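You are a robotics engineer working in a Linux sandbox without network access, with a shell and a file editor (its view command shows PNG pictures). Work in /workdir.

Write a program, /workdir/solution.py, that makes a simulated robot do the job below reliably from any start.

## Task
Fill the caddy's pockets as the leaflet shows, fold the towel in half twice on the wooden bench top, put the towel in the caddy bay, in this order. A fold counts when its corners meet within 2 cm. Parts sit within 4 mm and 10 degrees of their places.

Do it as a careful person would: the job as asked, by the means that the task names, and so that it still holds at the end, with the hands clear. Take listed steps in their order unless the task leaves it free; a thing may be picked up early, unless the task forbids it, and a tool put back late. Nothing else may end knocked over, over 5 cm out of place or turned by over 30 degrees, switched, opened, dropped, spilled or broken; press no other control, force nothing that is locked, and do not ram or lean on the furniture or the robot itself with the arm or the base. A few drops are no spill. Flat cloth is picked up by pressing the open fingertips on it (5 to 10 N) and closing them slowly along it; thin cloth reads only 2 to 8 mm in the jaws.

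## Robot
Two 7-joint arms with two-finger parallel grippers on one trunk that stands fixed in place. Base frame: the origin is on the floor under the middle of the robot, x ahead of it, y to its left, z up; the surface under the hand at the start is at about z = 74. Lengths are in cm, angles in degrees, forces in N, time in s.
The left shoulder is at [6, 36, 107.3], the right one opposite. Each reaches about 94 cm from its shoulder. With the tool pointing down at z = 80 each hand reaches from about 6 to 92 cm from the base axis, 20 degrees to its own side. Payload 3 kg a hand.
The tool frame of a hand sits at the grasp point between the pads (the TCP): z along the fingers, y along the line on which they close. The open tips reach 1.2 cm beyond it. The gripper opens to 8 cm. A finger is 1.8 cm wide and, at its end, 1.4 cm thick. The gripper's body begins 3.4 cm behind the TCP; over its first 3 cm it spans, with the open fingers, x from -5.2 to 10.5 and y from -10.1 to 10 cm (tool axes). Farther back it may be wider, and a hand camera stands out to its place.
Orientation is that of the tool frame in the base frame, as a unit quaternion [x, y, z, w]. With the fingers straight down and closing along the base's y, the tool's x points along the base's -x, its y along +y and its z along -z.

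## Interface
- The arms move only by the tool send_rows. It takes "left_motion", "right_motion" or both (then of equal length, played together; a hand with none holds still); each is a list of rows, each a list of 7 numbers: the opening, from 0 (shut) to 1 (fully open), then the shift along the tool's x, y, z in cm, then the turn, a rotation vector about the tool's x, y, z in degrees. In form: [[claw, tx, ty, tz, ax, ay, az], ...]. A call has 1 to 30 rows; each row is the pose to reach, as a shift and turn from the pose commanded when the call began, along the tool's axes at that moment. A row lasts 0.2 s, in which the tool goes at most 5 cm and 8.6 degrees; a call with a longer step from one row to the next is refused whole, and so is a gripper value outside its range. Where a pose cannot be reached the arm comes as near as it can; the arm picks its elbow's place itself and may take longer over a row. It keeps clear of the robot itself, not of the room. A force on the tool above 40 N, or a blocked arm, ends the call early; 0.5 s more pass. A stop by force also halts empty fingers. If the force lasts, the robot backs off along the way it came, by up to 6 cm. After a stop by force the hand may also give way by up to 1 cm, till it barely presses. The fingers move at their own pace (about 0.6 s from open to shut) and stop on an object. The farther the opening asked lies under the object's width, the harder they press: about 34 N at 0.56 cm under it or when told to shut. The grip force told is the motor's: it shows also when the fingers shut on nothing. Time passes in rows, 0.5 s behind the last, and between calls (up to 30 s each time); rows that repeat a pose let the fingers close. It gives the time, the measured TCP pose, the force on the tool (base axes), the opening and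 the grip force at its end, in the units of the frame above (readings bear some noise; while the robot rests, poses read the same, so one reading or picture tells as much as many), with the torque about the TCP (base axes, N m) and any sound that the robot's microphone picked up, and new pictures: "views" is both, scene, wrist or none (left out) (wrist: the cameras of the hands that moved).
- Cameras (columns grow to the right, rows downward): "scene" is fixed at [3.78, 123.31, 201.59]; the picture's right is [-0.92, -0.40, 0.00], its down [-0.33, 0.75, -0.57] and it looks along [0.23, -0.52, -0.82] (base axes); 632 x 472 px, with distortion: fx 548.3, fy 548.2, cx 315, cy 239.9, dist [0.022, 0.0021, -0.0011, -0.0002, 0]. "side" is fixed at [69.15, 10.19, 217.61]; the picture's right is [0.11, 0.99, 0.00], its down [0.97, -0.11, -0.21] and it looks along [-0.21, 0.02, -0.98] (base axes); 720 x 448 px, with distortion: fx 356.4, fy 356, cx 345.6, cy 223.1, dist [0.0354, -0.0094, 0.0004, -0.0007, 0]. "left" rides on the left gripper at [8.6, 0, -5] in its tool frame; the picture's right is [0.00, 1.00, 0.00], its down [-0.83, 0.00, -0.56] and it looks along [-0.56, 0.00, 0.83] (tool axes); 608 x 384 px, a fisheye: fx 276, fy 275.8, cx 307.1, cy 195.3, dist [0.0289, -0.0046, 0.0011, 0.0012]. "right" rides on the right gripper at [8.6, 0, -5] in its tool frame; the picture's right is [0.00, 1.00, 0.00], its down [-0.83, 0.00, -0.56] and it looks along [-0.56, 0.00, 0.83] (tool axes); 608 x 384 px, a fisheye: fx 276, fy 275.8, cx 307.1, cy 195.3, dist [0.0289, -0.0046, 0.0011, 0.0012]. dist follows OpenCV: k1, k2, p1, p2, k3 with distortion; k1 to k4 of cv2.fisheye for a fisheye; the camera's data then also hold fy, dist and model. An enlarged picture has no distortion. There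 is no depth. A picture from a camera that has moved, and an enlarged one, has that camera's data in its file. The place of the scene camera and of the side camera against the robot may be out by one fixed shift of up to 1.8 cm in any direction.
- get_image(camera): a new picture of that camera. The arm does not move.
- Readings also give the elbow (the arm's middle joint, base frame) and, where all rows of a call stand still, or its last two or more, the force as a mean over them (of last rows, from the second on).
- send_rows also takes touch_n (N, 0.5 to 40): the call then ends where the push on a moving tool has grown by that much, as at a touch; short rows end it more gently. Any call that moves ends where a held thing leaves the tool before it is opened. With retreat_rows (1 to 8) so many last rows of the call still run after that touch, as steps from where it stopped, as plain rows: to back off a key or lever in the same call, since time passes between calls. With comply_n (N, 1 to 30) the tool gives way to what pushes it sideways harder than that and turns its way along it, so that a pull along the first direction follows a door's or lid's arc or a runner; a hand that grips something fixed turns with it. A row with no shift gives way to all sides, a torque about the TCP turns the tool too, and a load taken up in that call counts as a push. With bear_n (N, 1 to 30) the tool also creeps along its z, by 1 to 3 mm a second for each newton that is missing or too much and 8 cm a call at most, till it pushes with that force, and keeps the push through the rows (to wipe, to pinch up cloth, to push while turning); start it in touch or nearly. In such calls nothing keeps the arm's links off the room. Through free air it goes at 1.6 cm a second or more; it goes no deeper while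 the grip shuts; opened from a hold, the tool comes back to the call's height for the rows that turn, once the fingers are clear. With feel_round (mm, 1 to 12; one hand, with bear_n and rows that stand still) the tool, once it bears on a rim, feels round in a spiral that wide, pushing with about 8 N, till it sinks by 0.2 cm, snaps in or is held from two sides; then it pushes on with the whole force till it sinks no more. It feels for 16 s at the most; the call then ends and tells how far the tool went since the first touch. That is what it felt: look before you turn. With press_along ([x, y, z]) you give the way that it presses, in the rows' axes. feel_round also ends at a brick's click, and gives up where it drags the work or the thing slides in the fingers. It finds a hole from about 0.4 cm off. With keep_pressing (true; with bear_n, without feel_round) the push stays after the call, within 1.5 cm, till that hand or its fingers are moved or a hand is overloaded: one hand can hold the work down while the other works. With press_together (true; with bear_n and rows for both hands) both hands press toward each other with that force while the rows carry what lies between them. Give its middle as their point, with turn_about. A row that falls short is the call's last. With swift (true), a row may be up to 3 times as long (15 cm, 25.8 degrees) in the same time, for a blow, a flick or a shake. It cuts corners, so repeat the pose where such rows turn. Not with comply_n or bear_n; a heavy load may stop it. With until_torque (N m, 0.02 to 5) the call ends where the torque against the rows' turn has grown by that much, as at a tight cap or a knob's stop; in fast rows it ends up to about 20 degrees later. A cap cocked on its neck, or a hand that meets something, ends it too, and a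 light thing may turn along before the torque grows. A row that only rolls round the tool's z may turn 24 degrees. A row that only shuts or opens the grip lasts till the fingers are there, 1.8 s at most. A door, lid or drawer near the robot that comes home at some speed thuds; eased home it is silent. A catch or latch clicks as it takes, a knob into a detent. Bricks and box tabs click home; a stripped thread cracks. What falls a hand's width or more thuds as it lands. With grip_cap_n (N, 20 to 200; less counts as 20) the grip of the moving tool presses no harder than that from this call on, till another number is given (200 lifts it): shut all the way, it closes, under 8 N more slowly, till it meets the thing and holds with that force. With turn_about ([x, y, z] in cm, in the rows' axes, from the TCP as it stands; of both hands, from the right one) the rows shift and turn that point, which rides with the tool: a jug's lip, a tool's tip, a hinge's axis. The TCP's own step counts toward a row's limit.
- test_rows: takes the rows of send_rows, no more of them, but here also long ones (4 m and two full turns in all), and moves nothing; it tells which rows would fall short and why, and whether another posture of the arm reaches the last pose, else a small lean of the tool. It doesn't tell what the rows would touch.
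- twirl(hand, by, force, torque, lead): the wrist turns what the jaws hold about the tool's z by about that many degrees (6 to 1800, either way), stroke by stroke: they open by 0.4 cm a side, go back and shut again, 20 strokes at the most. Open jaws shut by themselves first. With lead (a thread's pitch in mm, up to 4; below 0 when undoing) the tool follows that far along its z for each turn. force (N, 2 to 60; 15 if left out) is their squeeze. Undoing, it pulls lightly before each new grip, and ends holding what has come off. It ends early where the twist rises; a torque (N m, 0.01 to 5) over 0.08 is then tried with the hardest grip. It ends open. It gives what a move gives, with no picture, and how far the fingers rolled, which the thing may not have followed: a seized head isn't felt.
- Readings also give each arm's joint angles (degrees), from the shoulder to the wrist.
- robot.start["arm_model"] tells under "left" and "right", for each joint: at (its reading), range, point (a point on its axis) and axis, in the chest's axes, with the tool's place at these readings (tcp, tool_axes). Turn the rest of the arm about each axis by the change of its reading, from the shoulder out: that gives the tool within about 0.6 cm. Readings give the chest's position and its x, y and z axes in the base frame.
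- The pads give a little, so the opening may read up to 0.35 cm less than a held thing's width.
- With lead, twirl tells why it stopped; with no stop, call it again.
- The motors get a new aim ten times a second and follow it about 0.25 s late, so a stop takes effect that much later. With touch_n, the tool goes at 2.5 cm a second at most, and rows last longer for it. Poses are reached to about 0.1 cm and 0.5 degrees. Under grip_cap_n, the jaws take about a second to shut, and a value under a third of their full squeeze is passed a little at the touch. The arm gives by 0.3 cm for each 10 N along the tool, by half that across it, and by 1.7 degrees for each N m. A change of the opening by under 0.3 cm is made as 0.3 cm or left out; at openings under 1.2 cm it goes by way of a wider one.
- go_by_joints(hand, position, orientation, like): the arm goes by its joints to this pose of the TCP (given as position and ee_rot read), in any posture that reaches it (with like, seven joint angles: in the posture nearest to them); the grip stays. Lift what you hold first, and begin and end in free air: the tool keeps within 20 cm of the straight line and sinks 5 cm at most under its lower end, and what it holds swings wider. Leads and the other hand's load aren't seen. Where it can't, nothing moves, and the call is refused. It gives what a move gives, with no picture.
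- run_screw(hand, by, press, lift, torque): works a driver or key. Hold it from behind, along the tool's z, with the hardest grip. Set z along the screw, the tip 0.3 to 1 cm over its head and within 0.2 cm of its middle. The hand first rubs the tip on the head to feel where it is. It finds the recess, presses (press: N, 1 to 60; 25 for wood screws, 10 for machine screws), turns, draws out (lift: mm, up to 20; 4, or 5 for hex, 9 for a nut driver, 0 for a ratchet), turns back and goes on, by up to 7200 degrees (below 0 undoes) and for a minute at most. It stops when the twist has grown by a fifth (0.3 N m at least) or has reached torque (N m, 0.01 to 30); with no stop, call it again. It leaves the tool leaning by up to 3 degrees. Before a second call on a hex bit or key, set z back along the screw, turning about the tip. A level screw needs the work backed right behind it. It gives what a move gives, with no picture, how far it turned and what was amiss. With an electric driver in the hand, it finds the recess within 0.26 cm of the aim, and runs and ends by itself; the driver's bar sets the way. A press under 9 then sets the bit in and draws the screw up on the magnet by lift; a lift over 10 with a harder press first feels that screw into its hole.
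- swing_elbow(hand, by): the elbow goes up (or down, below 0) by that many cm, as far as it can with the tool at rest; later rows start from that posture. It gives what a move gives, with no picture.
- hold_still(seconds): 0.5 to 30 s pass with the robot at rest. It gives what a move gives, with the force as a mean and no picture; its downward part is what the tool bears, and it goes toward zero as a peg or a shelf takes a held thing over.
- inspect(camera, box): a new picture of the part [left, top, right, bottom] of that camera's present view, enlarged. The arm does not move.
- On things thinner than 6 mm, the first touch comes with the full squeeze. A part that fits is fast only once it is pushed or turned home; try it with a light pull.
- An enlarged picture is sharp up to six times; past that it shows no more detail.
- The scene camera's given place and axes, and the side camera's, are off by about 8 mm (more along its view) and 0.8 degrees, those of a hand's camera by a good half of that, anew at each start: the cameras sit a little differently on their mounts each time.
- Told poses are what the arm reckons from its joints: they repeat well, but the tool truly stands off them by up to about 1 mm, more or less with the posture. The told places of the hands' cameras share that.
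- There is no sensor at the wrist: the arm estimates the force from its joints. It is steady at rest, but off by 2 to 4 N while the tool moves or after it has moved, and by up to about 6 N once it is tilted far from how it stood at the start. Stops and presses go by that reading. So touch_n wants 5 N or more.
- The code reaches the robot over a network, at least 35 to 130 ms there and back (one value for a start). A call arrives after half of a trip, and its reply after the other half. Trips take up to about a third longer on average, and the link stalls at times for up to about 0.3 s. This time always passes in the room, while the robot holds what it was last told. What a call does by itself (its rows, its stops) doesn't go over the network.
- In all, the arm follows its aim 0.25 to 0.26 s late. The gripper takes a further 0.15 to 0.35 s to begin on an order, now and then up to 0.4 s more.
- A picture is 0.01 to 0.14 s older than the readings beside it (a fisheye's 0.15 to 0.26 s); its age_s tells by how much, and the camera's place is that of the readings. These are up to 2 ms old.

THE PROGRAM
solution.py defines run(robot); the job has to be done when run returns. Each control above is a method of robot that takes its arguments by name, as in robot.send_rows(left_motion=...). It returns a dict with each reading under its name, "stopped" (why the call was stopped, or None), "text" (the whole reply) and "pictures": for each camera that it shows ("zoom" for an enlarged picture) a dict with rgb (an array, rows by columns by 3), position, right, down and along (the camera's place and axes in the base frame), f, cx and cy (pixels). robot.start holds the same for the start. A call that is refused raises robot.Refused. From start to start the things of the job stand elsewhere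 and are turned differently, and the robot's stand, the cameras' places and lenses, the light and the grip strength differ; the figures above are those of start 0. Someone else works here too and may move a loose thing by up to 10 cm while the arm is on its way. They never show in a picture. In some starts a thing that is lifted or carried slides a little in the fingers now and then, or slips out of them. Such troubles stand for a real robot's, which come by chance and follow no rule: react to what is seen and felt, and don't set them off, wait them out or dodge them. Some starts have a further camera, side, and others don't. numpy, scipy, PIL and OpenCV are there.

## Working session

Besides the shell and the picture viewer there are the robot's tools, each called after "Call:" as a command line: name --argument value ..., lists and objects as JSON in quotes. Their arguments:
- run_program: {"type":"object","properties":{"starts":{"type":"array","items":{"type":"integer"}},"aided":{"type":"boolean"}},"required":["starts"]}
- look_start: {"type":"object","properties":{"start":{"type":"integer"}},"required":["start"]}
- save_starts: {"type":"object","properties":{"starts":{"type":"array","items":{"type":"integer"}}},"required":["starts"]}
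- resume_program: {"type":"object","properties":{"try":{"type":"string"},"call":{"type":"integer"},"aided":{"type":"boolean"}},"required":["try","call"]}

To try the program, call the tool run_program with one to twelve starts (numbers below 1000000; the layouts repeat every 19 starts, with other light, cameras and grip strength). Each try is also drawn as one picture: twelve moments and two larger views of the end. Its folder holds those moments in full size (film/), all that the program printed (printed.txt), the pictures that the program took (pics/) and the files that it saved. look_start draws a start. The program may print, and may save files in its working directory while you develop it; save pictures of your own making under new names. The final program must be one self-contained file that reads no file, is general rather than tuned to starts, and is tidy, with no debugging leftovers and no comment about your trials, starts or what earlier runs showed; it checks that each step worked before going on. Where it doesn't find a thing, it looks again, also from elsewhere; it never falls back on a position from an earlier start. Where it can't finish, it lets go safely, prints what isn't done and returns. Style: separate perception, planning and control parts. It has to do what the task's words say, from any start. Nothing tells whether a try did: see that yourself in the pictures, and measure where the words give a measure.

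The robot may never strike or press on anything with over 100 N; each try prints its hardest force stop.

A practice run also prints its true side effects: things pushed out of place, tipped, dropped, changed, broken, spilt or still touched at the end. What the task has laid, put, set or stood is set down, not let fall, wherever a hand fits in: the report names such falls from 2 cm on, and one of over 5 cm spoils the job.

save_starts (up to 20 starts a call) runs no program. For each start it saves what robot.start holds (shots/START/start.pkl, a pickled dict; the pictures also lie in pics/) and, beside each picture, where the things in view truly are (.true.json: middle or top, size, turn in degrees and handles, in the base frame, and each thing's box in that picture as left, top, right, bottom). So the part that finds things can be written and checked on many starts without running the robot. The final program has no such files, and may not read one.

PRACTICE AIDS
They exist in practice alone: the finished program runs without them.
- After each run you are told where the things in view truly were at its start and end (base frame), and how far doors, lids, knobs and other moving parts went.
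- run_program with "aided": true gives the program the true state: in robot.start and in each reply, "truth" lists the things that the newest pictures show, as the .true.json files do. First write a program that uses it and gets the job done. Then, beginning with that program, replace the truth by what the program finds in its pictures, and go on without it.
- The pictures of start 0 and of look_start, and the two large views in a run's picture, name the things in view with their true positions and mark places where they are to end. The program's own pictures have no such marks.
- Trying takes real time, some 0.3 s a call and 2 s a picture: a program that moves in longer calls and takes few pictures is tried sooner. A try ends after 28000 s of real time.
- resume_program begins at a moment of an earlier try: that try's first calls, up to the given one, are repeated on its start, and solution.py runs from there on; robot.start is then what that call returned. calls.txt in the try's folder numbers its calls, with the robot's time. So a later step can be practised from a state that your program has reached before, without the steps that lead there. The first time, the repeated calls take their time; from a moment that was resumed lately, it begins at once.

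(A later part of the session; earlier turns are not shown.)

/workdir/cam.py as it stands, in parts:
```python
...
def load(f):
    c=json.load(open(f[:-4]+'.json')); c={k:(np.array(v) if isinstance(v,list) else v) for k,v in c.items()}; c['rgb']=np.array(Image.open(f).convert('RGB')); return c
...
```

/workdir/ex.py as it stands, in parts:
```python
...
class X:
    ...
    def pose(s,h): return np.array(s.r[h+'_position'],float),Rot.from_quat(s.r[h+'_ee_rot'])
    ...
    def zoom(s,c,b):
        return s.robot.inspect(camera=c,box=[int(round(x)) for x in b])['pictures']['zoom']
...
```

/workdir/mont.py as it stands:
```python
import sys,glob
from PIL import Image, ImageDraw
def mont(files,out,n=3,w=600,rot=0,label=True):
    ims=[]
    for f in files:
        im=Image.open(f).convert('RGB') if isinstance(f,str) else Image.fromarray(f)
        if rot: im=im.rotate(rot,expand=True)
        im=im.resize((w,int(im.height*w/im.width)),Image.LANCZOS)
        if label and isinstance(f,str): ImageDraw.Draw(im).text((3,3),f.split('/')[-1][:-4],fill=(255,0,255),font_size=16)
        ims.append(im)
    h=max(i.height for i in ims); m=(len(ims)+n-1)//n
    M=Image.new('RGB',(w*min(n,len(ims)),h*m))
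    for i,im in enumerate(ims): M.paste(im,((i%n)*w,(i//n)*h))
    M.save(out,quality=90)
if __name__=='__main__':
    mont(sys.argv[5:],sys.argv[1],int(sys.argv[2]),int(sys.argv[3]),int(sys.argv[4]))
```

View /workdir/v/a.jpg

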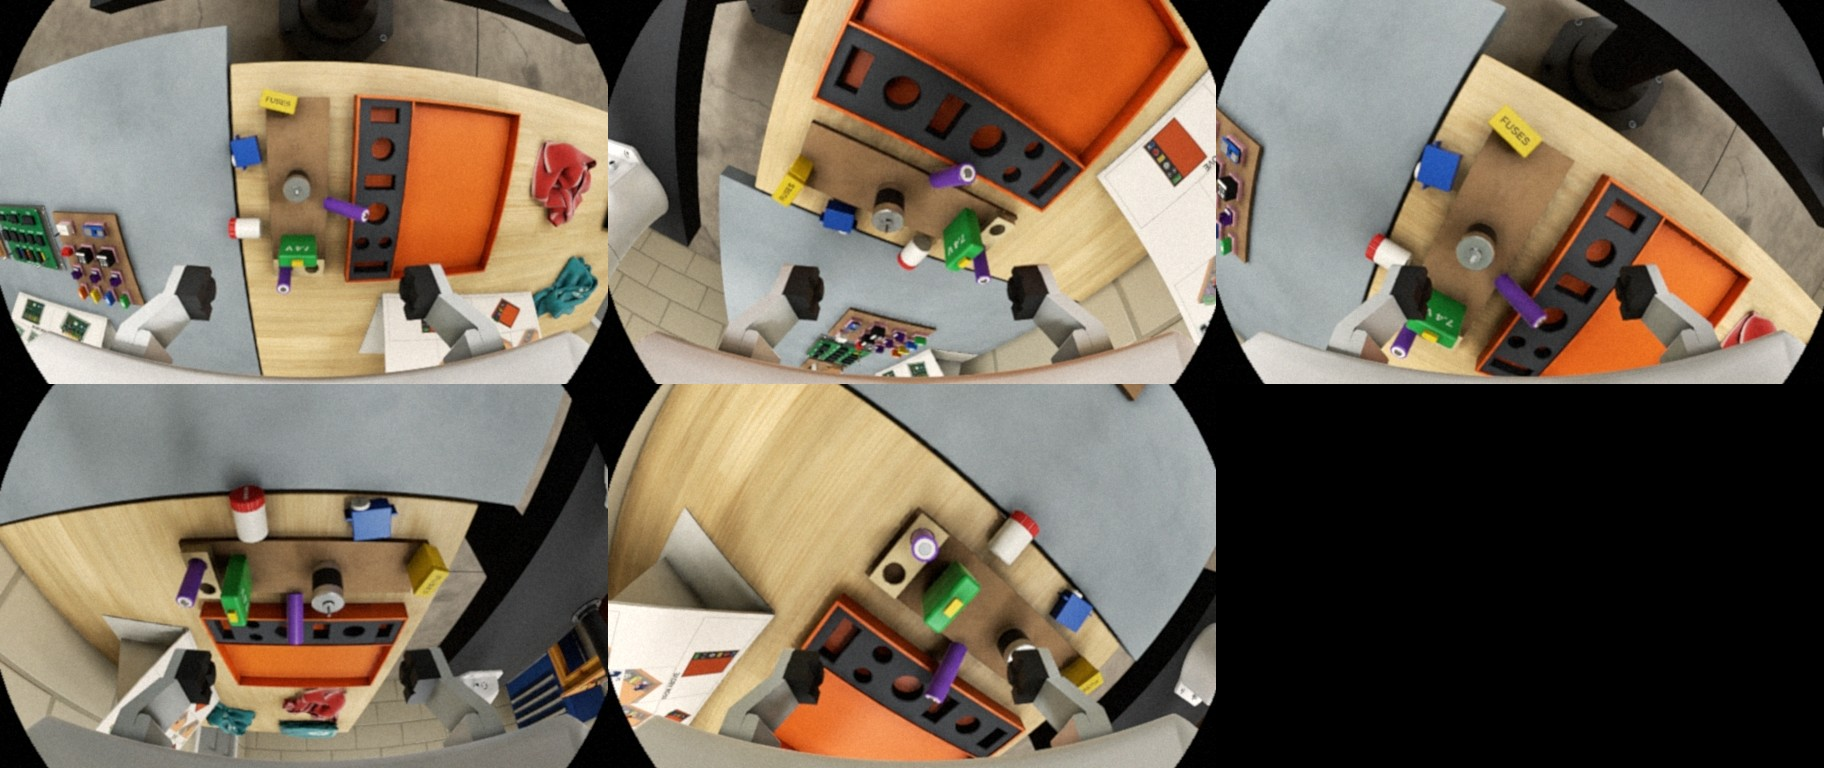

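View /workdir/v/b.jpg

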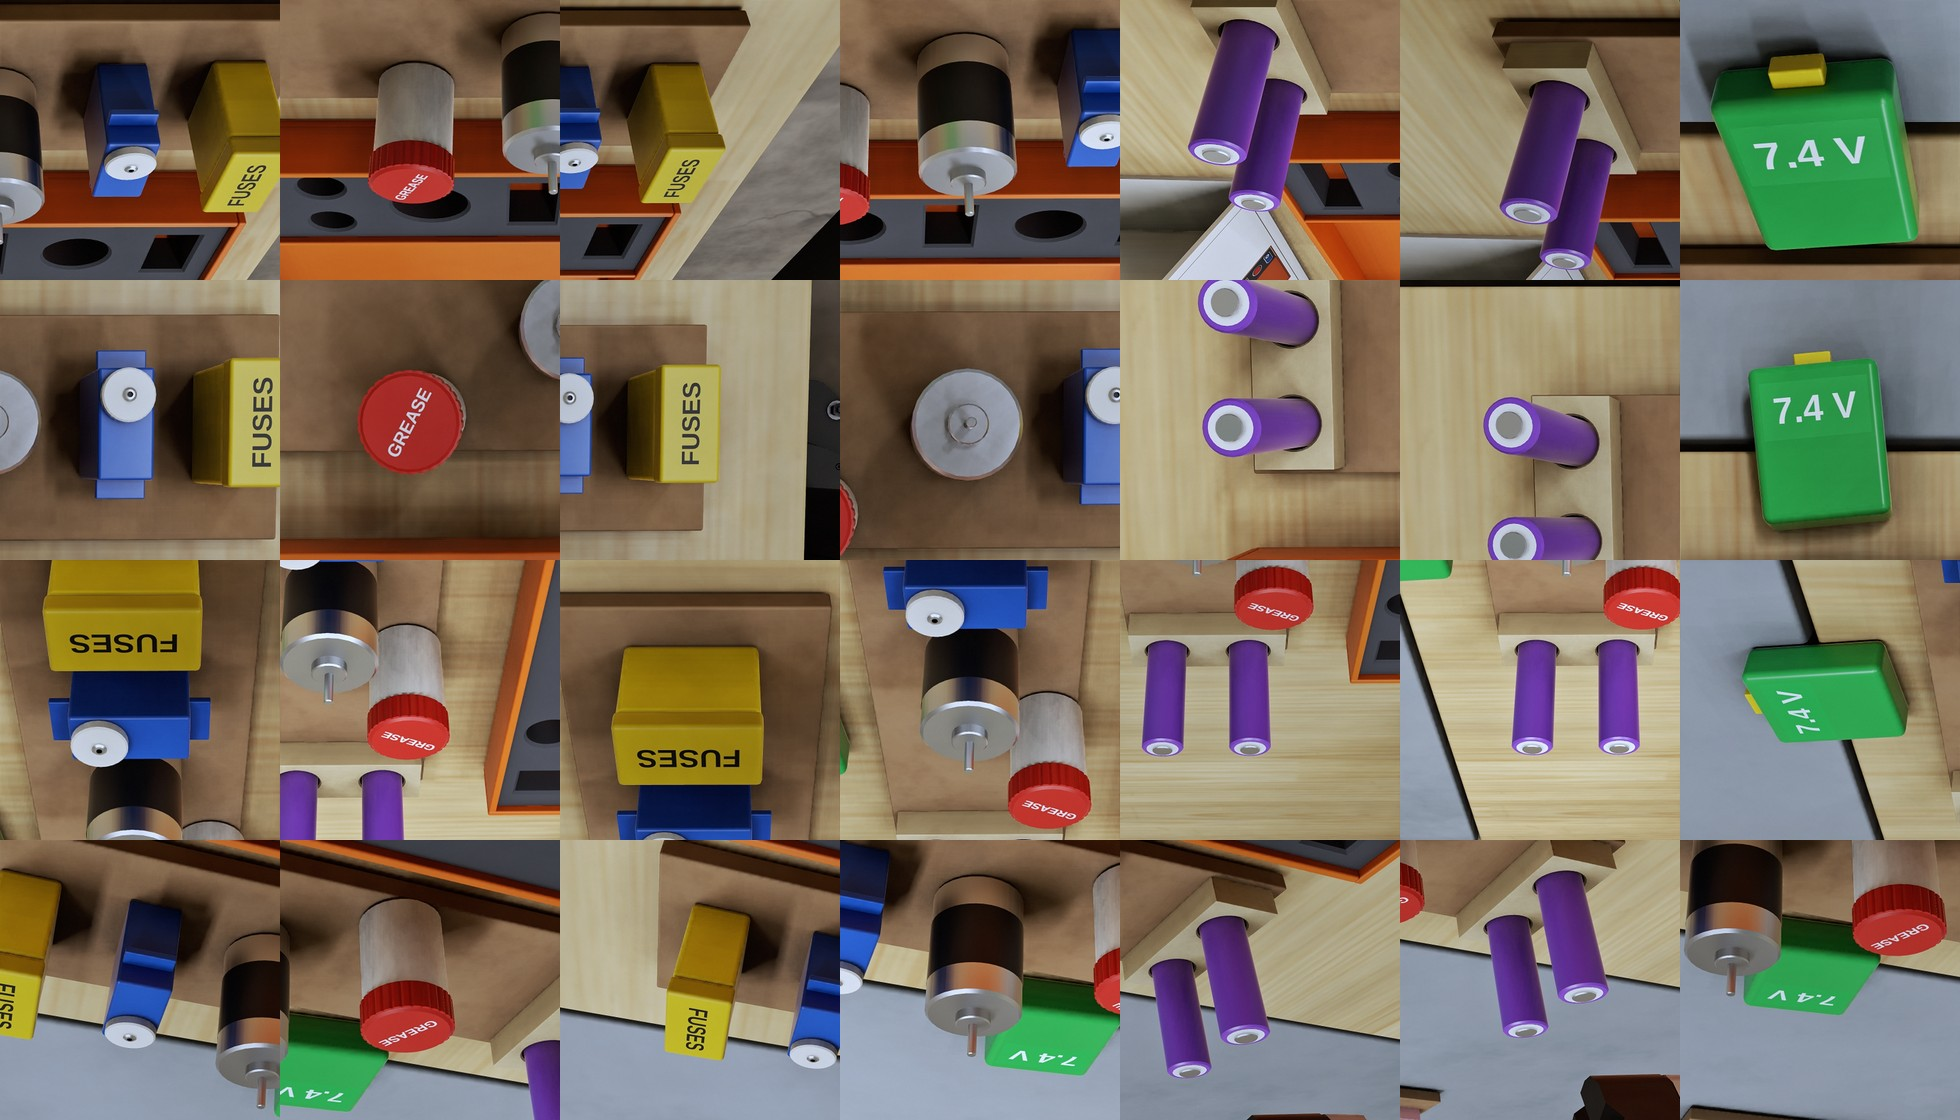

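```bash
mkdir -p /workdir/src; cd /workdir; cat > src/a_head.py <<'E'
"""Kit a pit caddy: fill its pockets as the leaflet shows, fold the towel twice, lay it in the bay.

Lengths are in cm, angles in degrees, forces in N; poses are in the robot's base frame.
"""
import itertools
from dataclasses import dataclass, field, replace

import cv2
import numpy as np
from scipy import ndimage
from scipy.optimize import least_squares
from scipy.spatial.transform import Rotation
import pickle, time, os  # DEV
np.set_printoptions(precision=2, suppress=True, linewidth=200)  # DEV
cv2.setNumThreads(1)  # DEV
T0 = time.time()  # DEV
def LOG(*a):  # DEV
    with open('log.txt', 'a') as f: print(f'[{time.time() - T0:.0f}]', *a, file=f)  # DEV


# ======================================================================================
# Geometry
# ======================================================================================

X, Y, Z = np.eye(3)


def vec(*values):
    return np.array(values, float)


def unit(v):
    v = np.asarray(v, float)
    return v / (np.linalg.norm(v, axis=-1, keepdims=True) + 1e-12)


def turn(axis, degrees):
    """Rotation matrix about an axis."""
    return Rotation.from_rotvec(unit(axis) * np.radians(degrees)).as_matrix()


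def rotvec(matrix):
    """Rotation vector of a matrix, in degrees."""
    return Rotation.from_matrix(matrix).as_rotvec(degrees=True)


def heading(v):
    return float(np.degrees(np.arctan2(v[1], v[0])))


def angle_between(a, b):
    return float(np.degrees(np.arccos(np.clip(unit(a) @ unit(b), -1, 1))))


def wrap(degrees, period=360.0):
    return (degrees + period / 2) % period - period / 2


class Pose:
    """A rigid transform: rotation matrix R and position p."""

    def __init__(self, p=(0, 0, 0), R=np.eye(3)):
        self.p, self.R = np.array(p, float), np.array(R, float)

    def __matmul__(self, other):
        return Pose(self.p + self.R @ other.p, self.R @ other.R)

    def __call__(self, points):
        return np.asarray(points, float) @ self.R.T + self.p

    def __repr__(self): return f'<{self.p} yaw {heading(self.R[:, 0]):.1f} z {self.R[:, 2]}>'  # DEV
    def inv(self):
        return Pose(-self.R.T @ self.p, self.R.T)

    def shifted(self, shift):
        return Pose(self.p + shift, self.R)

    def nudged(self, step):
        """Moved by a shift and a rotation vector (radians), both along its own axes."""
        return self @ Pose(step[:3], Rotation.from_rotvec(step[3:]).as_matrix())

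    def towards(self, other, share):
        spin = Rotation.from_rotvec(share * rotvec(self.R.T @ other.R), degrees=True)
        return Pose(self.p + share * (other.p - self.p), self.R @ spin.as_matrix())

    def gap(self, other):
        """Distance and angle to another pose."""
        return np.linalg.norm(self.p - other.p), np.linalg.norm(rotvec(self.R.T @ other.R))
E
cat > t2.py <<'E'
exec(open('src/a_head.py').read())
import sys
class Cam:
    def __init__(s,c):
        s.c=c; s.rgb=c['rgb']; u,_,vt=np.linalg.svd(np.array([c['right'],c['down'],c['along']]).T); s.told=Pose(c['position'],u@vt); s.pose=s.told; s.fish=c.get('model')=='fisheye'
    def proj(s,P):
        c=s.c; d=s.pose.inv()(P); x,y,z=np.moveaxis(d,-1,0)
        if s.fish:
            k=c['dist']; r=np.hypot(x,y)+1e-9; t=np.arctan2(r,z); t=t*(1+k[0]*t**2+k[1]*t**4+k[2]*t**6+k[3]*t**8); a,b=t*x/r,t*y/r
        else: a,b=x/z,y/z
        return np.stack([c['cx']+c['f']*a,c['cy']+c.get('fy',c['f'])*b],-1)
    def ortho(s,x0,x1,y0,y1,z,k=10):
        Xg,Yg=np.meshgrid(np.arange(x0,x1,1/k),np.arange(y0,y1,1/k),indexing='ij'); uv=s.proj(np.stack([Xg,Yg,Xg*0+z],-1)).astype(np.float32)
        return cv2.remap(s.rgb,uv[...,0],uv[...,1],cv2.INTER_CUBIC),uv
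def calib(cams,y0=-45,y1=30):
    sift=cv2.SIFT_create(contrastThreshold=.01); F=[]
    for c in cams:
        im,uv=c.ortho(28,90,y0,y1,75,8); m=(uv[...,1]<255)&(uv[...,1]>4)&(np.hypot(uv[...,0]-307,uv[...,1]-195)<295)
        k,d=sift.detectAndCompute(cv2.cvtColor(im,cv2.COLOR_RGB2GRAY),m.astype(np.uint8)); P=np.array([[28+p.pt[1]/8-.03,y0+p.pt[0]/8-.03,75] for p in k]); F.append((P,d,unit(c.told.inv()(P))))
    M=[]
    for i,j in itertools.combinations(range(len(cams)),2):
        mask=(np.linalg.norm(F[i][0][:,None]-F[j][0][None],axis=2)<3.5).astype(np.uint8)
        mm=[m[0] for m in cv2.BFMatcher().knnMatch(F[i][1],F[j][1],2,mask=mask) if len(m)==2 and m[0].distance<.7*m[1].distance and m[0].distance<250]
        if mm: M.append((i,j,F[i][2][[m.queryIdx for m in mm]],F[j][2][[m.trainIdx for m in mm]]))
    def res(d):
        o=[]
        for i,j,a,b in M:
            A,B=cams[i].told.nudged(d),cams[j].told.nudged(d); a=a@A.R.T; b=b@B.R.T; t=unit(A.p-B.p)
            o.append(276*np.cross(a,b)@t/np.sqrt((np.cross(t,a)**2).sum(1)+(np.cross(t,b)**2).sum(1)))
        return np.concatenate(o)
    d=np.zeros(6)
    for fs in(3,1,.4): s=least_squares(res,d,loss='cauchy',f_scale=fs,x_scale=[1,1,1,.03,.03,.03]); d=s.x
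    r=res(d); sd=np.sqrt(np.diag(np.linalg.inv(s.jac.T@s.jac)))*.5
    return d,len(r),np.median(abs(r)),sd
if __name__=='__main__':
  for n in (19,20,21,22,23,24,25,27,28,29,31,33):
    D=pickle.load(open(f'runs/029_start{n}/data.pkl','rb'))
    for h,y in(('right',(-45,30)),('left',(5,85))):
        cams=[Cam(d['pictures'][h]) for d in D]; d,k,m,sd=calib(cams,*y)
        print(n,h,d[:3],np.degrees(d[3:]),k,round(m,2),sd[:3],np.degrees(sd[3:]))
E
python3 t2.py
```

```text
19 right [ 0.11 -0.14 -1.06] [-0.53  0.51  0.39] 289 0.9 [0.11 0.11 0.1 ] [0.13 0.17 0.17]
19 left [ 0.34  1.18 -0.26] [ 0.51 -0.2   1.39] 828 0.66 [0.06 0.06 0.17] [0.09 0.09 0.23]
20 right [-0.17  0.07  0.21] [-0.85  0.66 -0.84] 309 1.14 [0.12 0.08 0.12] [0.12 0.17 0.14]
20 left [0.47 0.31 0.55] [ 0.35 -0.45  0.57] 947 0.59 [0.04 0.06 0.14] [0.08 0.07 0.23]
21 right [ 0.06 -0.21  0.85] [ 0.21 -0.27  0.51] 258 2.24 [0.14 0.11 0.15] [0.16 0.21 0.19]
21 left [ 0.04  0.16 -0.07] [-0.23  0.02  0.42] 519 0.83 [0.08 0.1  0.23] [0.14 0.14 0.39]
22 right [-0.23 -0.36  0.23] [-0.31  0.18 -0.07] 216 1.15 [0.12 0.09 0.11] [0.15 0.19 0.15]
22 left [-0.1   0.15  0.09] [-0.69 -0.58  0.12] 1100 0.63 [0.04 0.06 0.14] [0.08 0.07 0.21]
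23 right [-0.65 -0.83 -1.25] [-0.59  0.11 -0.81] 195 1.43 [0.15 0.16 0.19] [0.18 0.23 0.21]
23 left [0.25 0.18 0.96] [ 0.04 -0.54  0.48] 834 0.66 [0.06 0.07 0.16] [0.1  0.09 0.23]
24 right [-0.22 -0.19  0.33] [-0.12  0.2  -0.22] 269 0.98 [0.14 0.06 0.1 ] [0.1  0.22 0.22]
24 left [ 0.65  0.09 -0.14] [-0.28 -0.78  0.91] 710 0.61 [0.06 0.07 0.18] [0.1 0.1 0.3]
25 right [-0.06 -0.42 -0.19] [-0.06 -0.03  0.17] 168 0.76 [0.22 0.1  0.21] [0.14 0.34 0.24]
25 left [ 0.22  0.06 -1.45] [0.01 0.06 0.82] 775 0.67 [0.06 0.07 0.17] [0.09 0.09 0.25]
27 right [ 0.38 -0.45  0.12] [-0.16 -0.19  0.01] 207 3.2 [0.11 0.19 0.18] [0.25 0.17 0.16]
27 left [ 0.4   0.47 -0.61] [ 0.14 -0.1   0.34] 1058 0.59 [0.03 0.05 0.06] [0.07 0.05 0.11]
28 right [0.5  0.28 0.54] [-0.72  0.16  0.63] 267 1.51 [0.11 0.1  0.12] [0.17 0.18 0.16]
28 left [0.12 0.05 0.72] [ 0.8  -0.21  0.37] 382 0.71 [0.06 0.15 0.14] [0.25 0.1  0.23]
29 right [ 0.11 -0.01 -1.47] [-0.55 -0.03 -0.04] 195 1.17 [0.14 0.1  0.17] [0.15 0.2  0.2 ]
29 left [ 0.17  0.37 -1.16] [ 0.14  0.14 -0.01] 851 0.46 [0.05 0.06 0.16] [0.09 0.07 0.17]
31 right [-0.19 -1.29  0.29] [-1.36  0.6  -0.74] 289 1.15 [0.16 0.14 0.19] [0.17 0.24 0.23]
31 left [ 0.67  0.09 -0.37] [-0.57 -0.61  1.37] 781 0.73 [0.06 0.07 0.17] [0.09 0.09 0.26]
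33 right [ 0.01 -0.24 -0.17] [ 0.03  0.42 -0.81] 144 2.6 [0.16 0.19 0.23] [0.29 0.27 0.36]
33 left [-0.16  0.03 -1.12] [-0.25 -0.25  0.51] 1191 0.59 [0.03 0.05 0.06] [0.07 0.05 0.1 ]
```

```bash
cd /workdir; cat > t3.py <<'E'
from t2 import *
from mont import mont
Zs=pickle.load(open('runs/029_start29/zoom.pkl','rb'))
mont([z['rgb'] for t,z in Zs if not t][:6],'v/a.jpg',3,600)
names=[(i,t['name']) for i,(t,z) in enumerate(Zs) if t]; print(names[:7])
mont([z['rgb'] for t,z in Zs if t and t['tilt']>0],'v/b.jpg',6,260)
E
python3 t3.py
```

```text
[(0, 'spare servo'), (1, 'grease pot'), (2, 'fuse case'), (3, 'spare motor'), (4, 'purple cell'), (5, 'purple cell'), (6, 'battery pack')]
```

View /workdir/v/a.jpg

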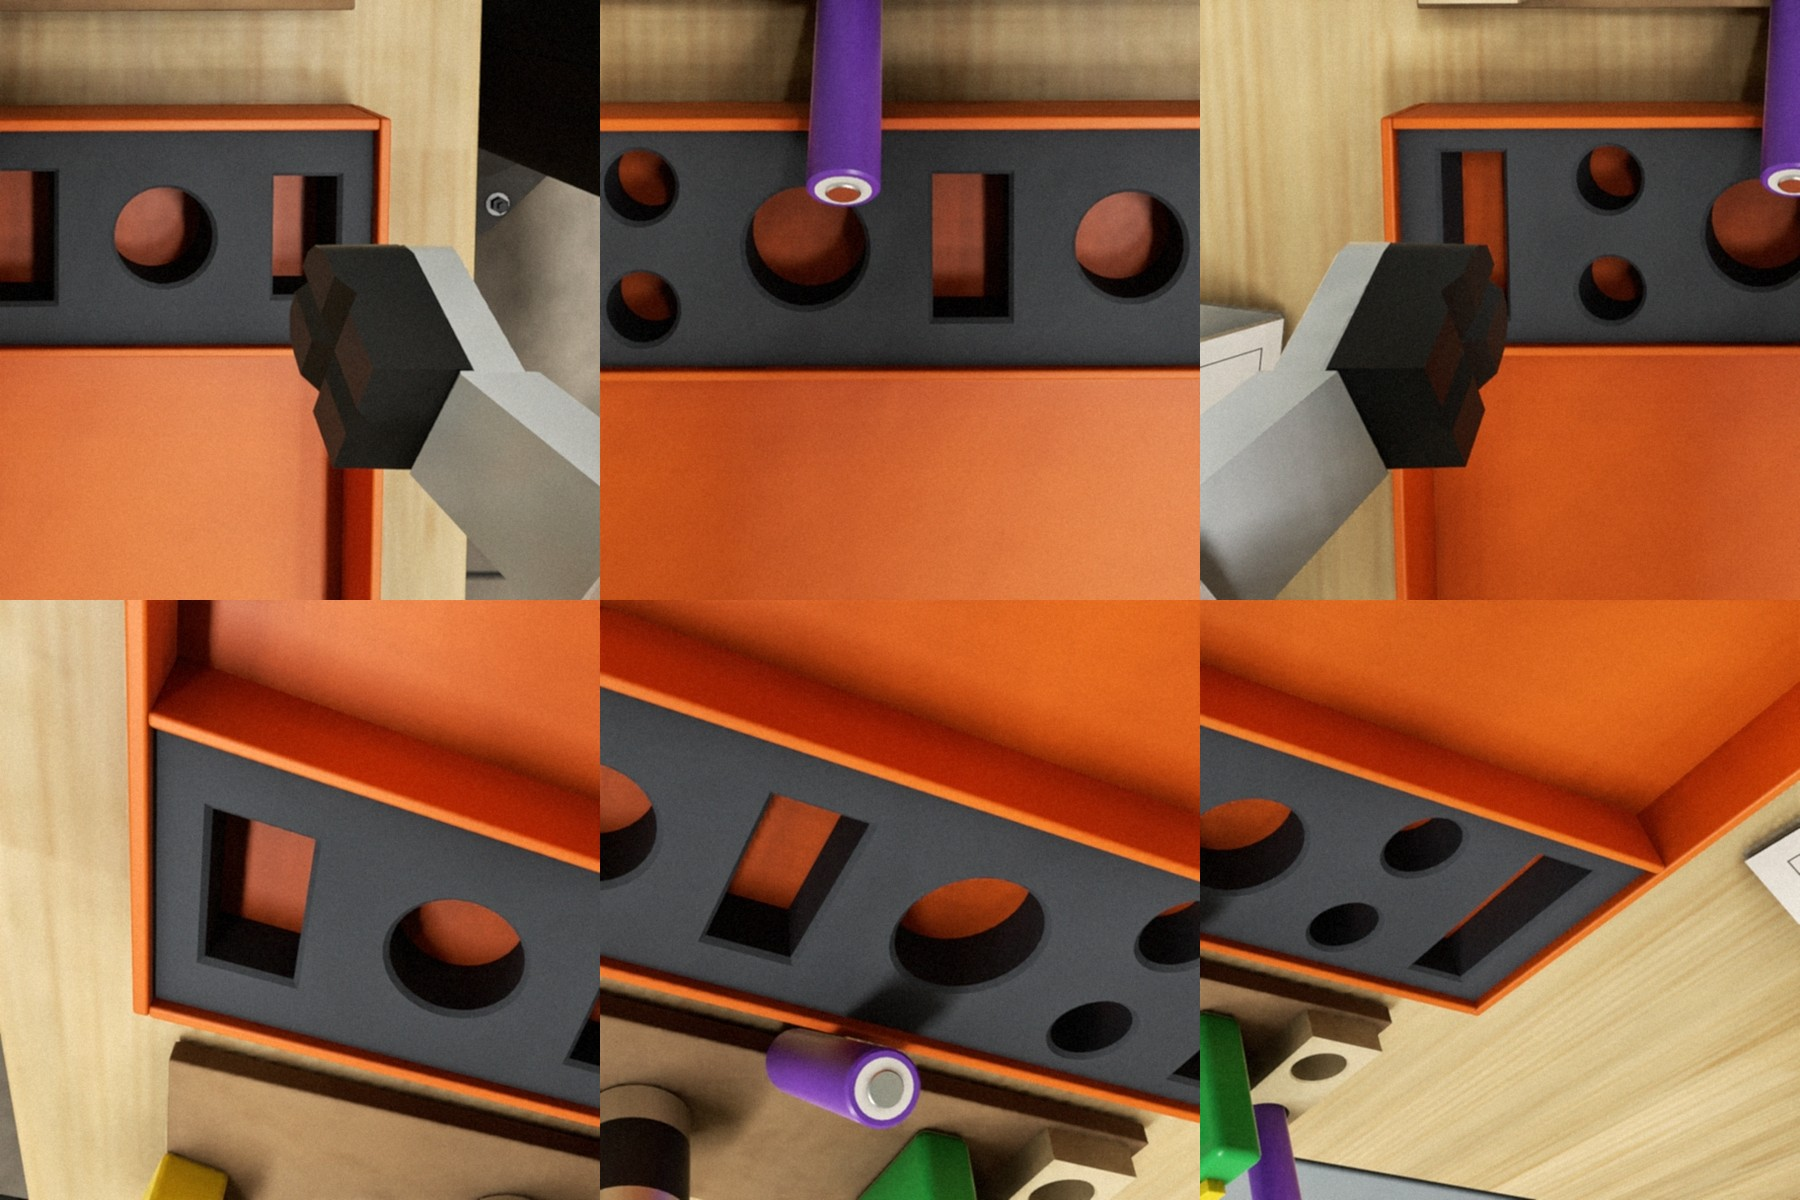

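View /workdir/v/b.jpg

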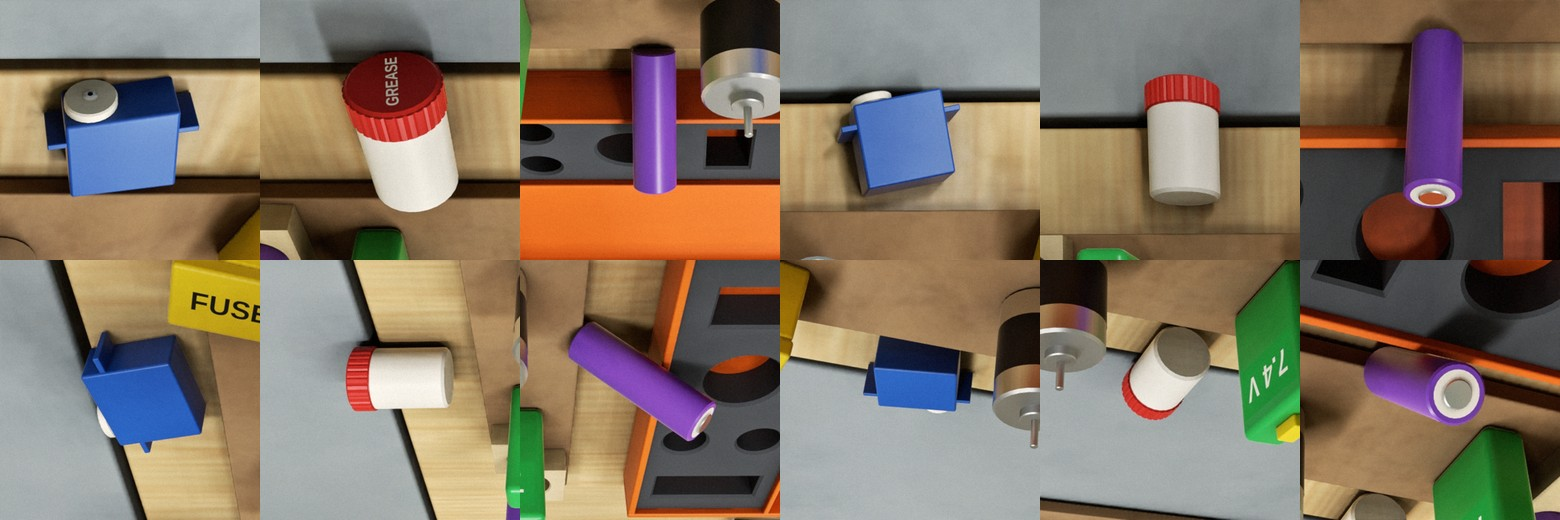

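```bash
cd /workdir; cat > t4.py <<'E'
from t2 import *
from mont import mont
import glob
ims=[]
for n in (19,20,21,22,23,24,25,27,28,29,31,33):
    D=pickle.load(open(f'runs/029_start{n}/data.pkl','rb')); o=[]
    yb=[t for t in D[0]['truth'] if t['name']=='pit caddy'][0]['centre'][1]-9
    for h in('right','left'):
        c=Cam(D[0]['pictures'][h]); 
        def col(x0,x1,y0,y1,z): return np.median(c.ortho(x0,x1,yb+y0,yb+y1,z,2)[0].reshape(-1,3),0).astype(int)
        o+=[col(31,34,-20,20,74) if h=='right' else col(32,36,30,60,74),col(40,60,8,18,74.6)]
        if h=='right': o+=[col(35,50,-40,-30,74),col(36,65,-4.3,2.3,77)]
    print(n,*o)
    ims.append(D[2]['pictures']['right']['rgb'][:330,130:480])
mont(ims,'v/a.jpg',6,320)
E
python3 t4.py
```

```text
19 [185 177 153] [182  95  34] [137 148 164] [54 46 41] [249 222 172] [242 115  33]
20 [223 202 151] [227 113  39] [164 170 169] [65 55 48] [231 215 172] [222 108  31]
21 [230 203 155] [231 111  35] [164 168 165] [63 54 49] [231 213 174] [229 113  37]
22 [190 175 145] [195  93  34] [132 142 157] [50 45 48] [209 194 168] [195  90  30]
23 [194 172 129] [203  94  31] [134 140 143] [52 44 41] [202 185 147] [198  89  25]
24 [247 226 176] [244 127  41] [182 187 183] [74 63 54] [236 223 187] [226 118  37]
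25 [222 198 160] [230 114  43] [155 161 167] [63 58 59] [215 204 177] [205 103  33]
27 [213 194 146] [221 116  41] [169 177 176] [68 62 60] [239 231 190] [234 120  34]
28 [220 199 149] [235 126  43] [148 153 150] [66 55 46] [235 220 186] [225 115  36]
29 [223 201 156] [224 111  38] [164 172 172] [66 57 49] [219 212 184] [210 108  36]
31 [210 180 129] [215 100  31] [147 145 139] [59 48 40] [203 189 150] [196  92  24]
33 [210 189 146] [220 110  37] [170 174 176] [66 57 56] [253 236 198] [253 125  39]
```

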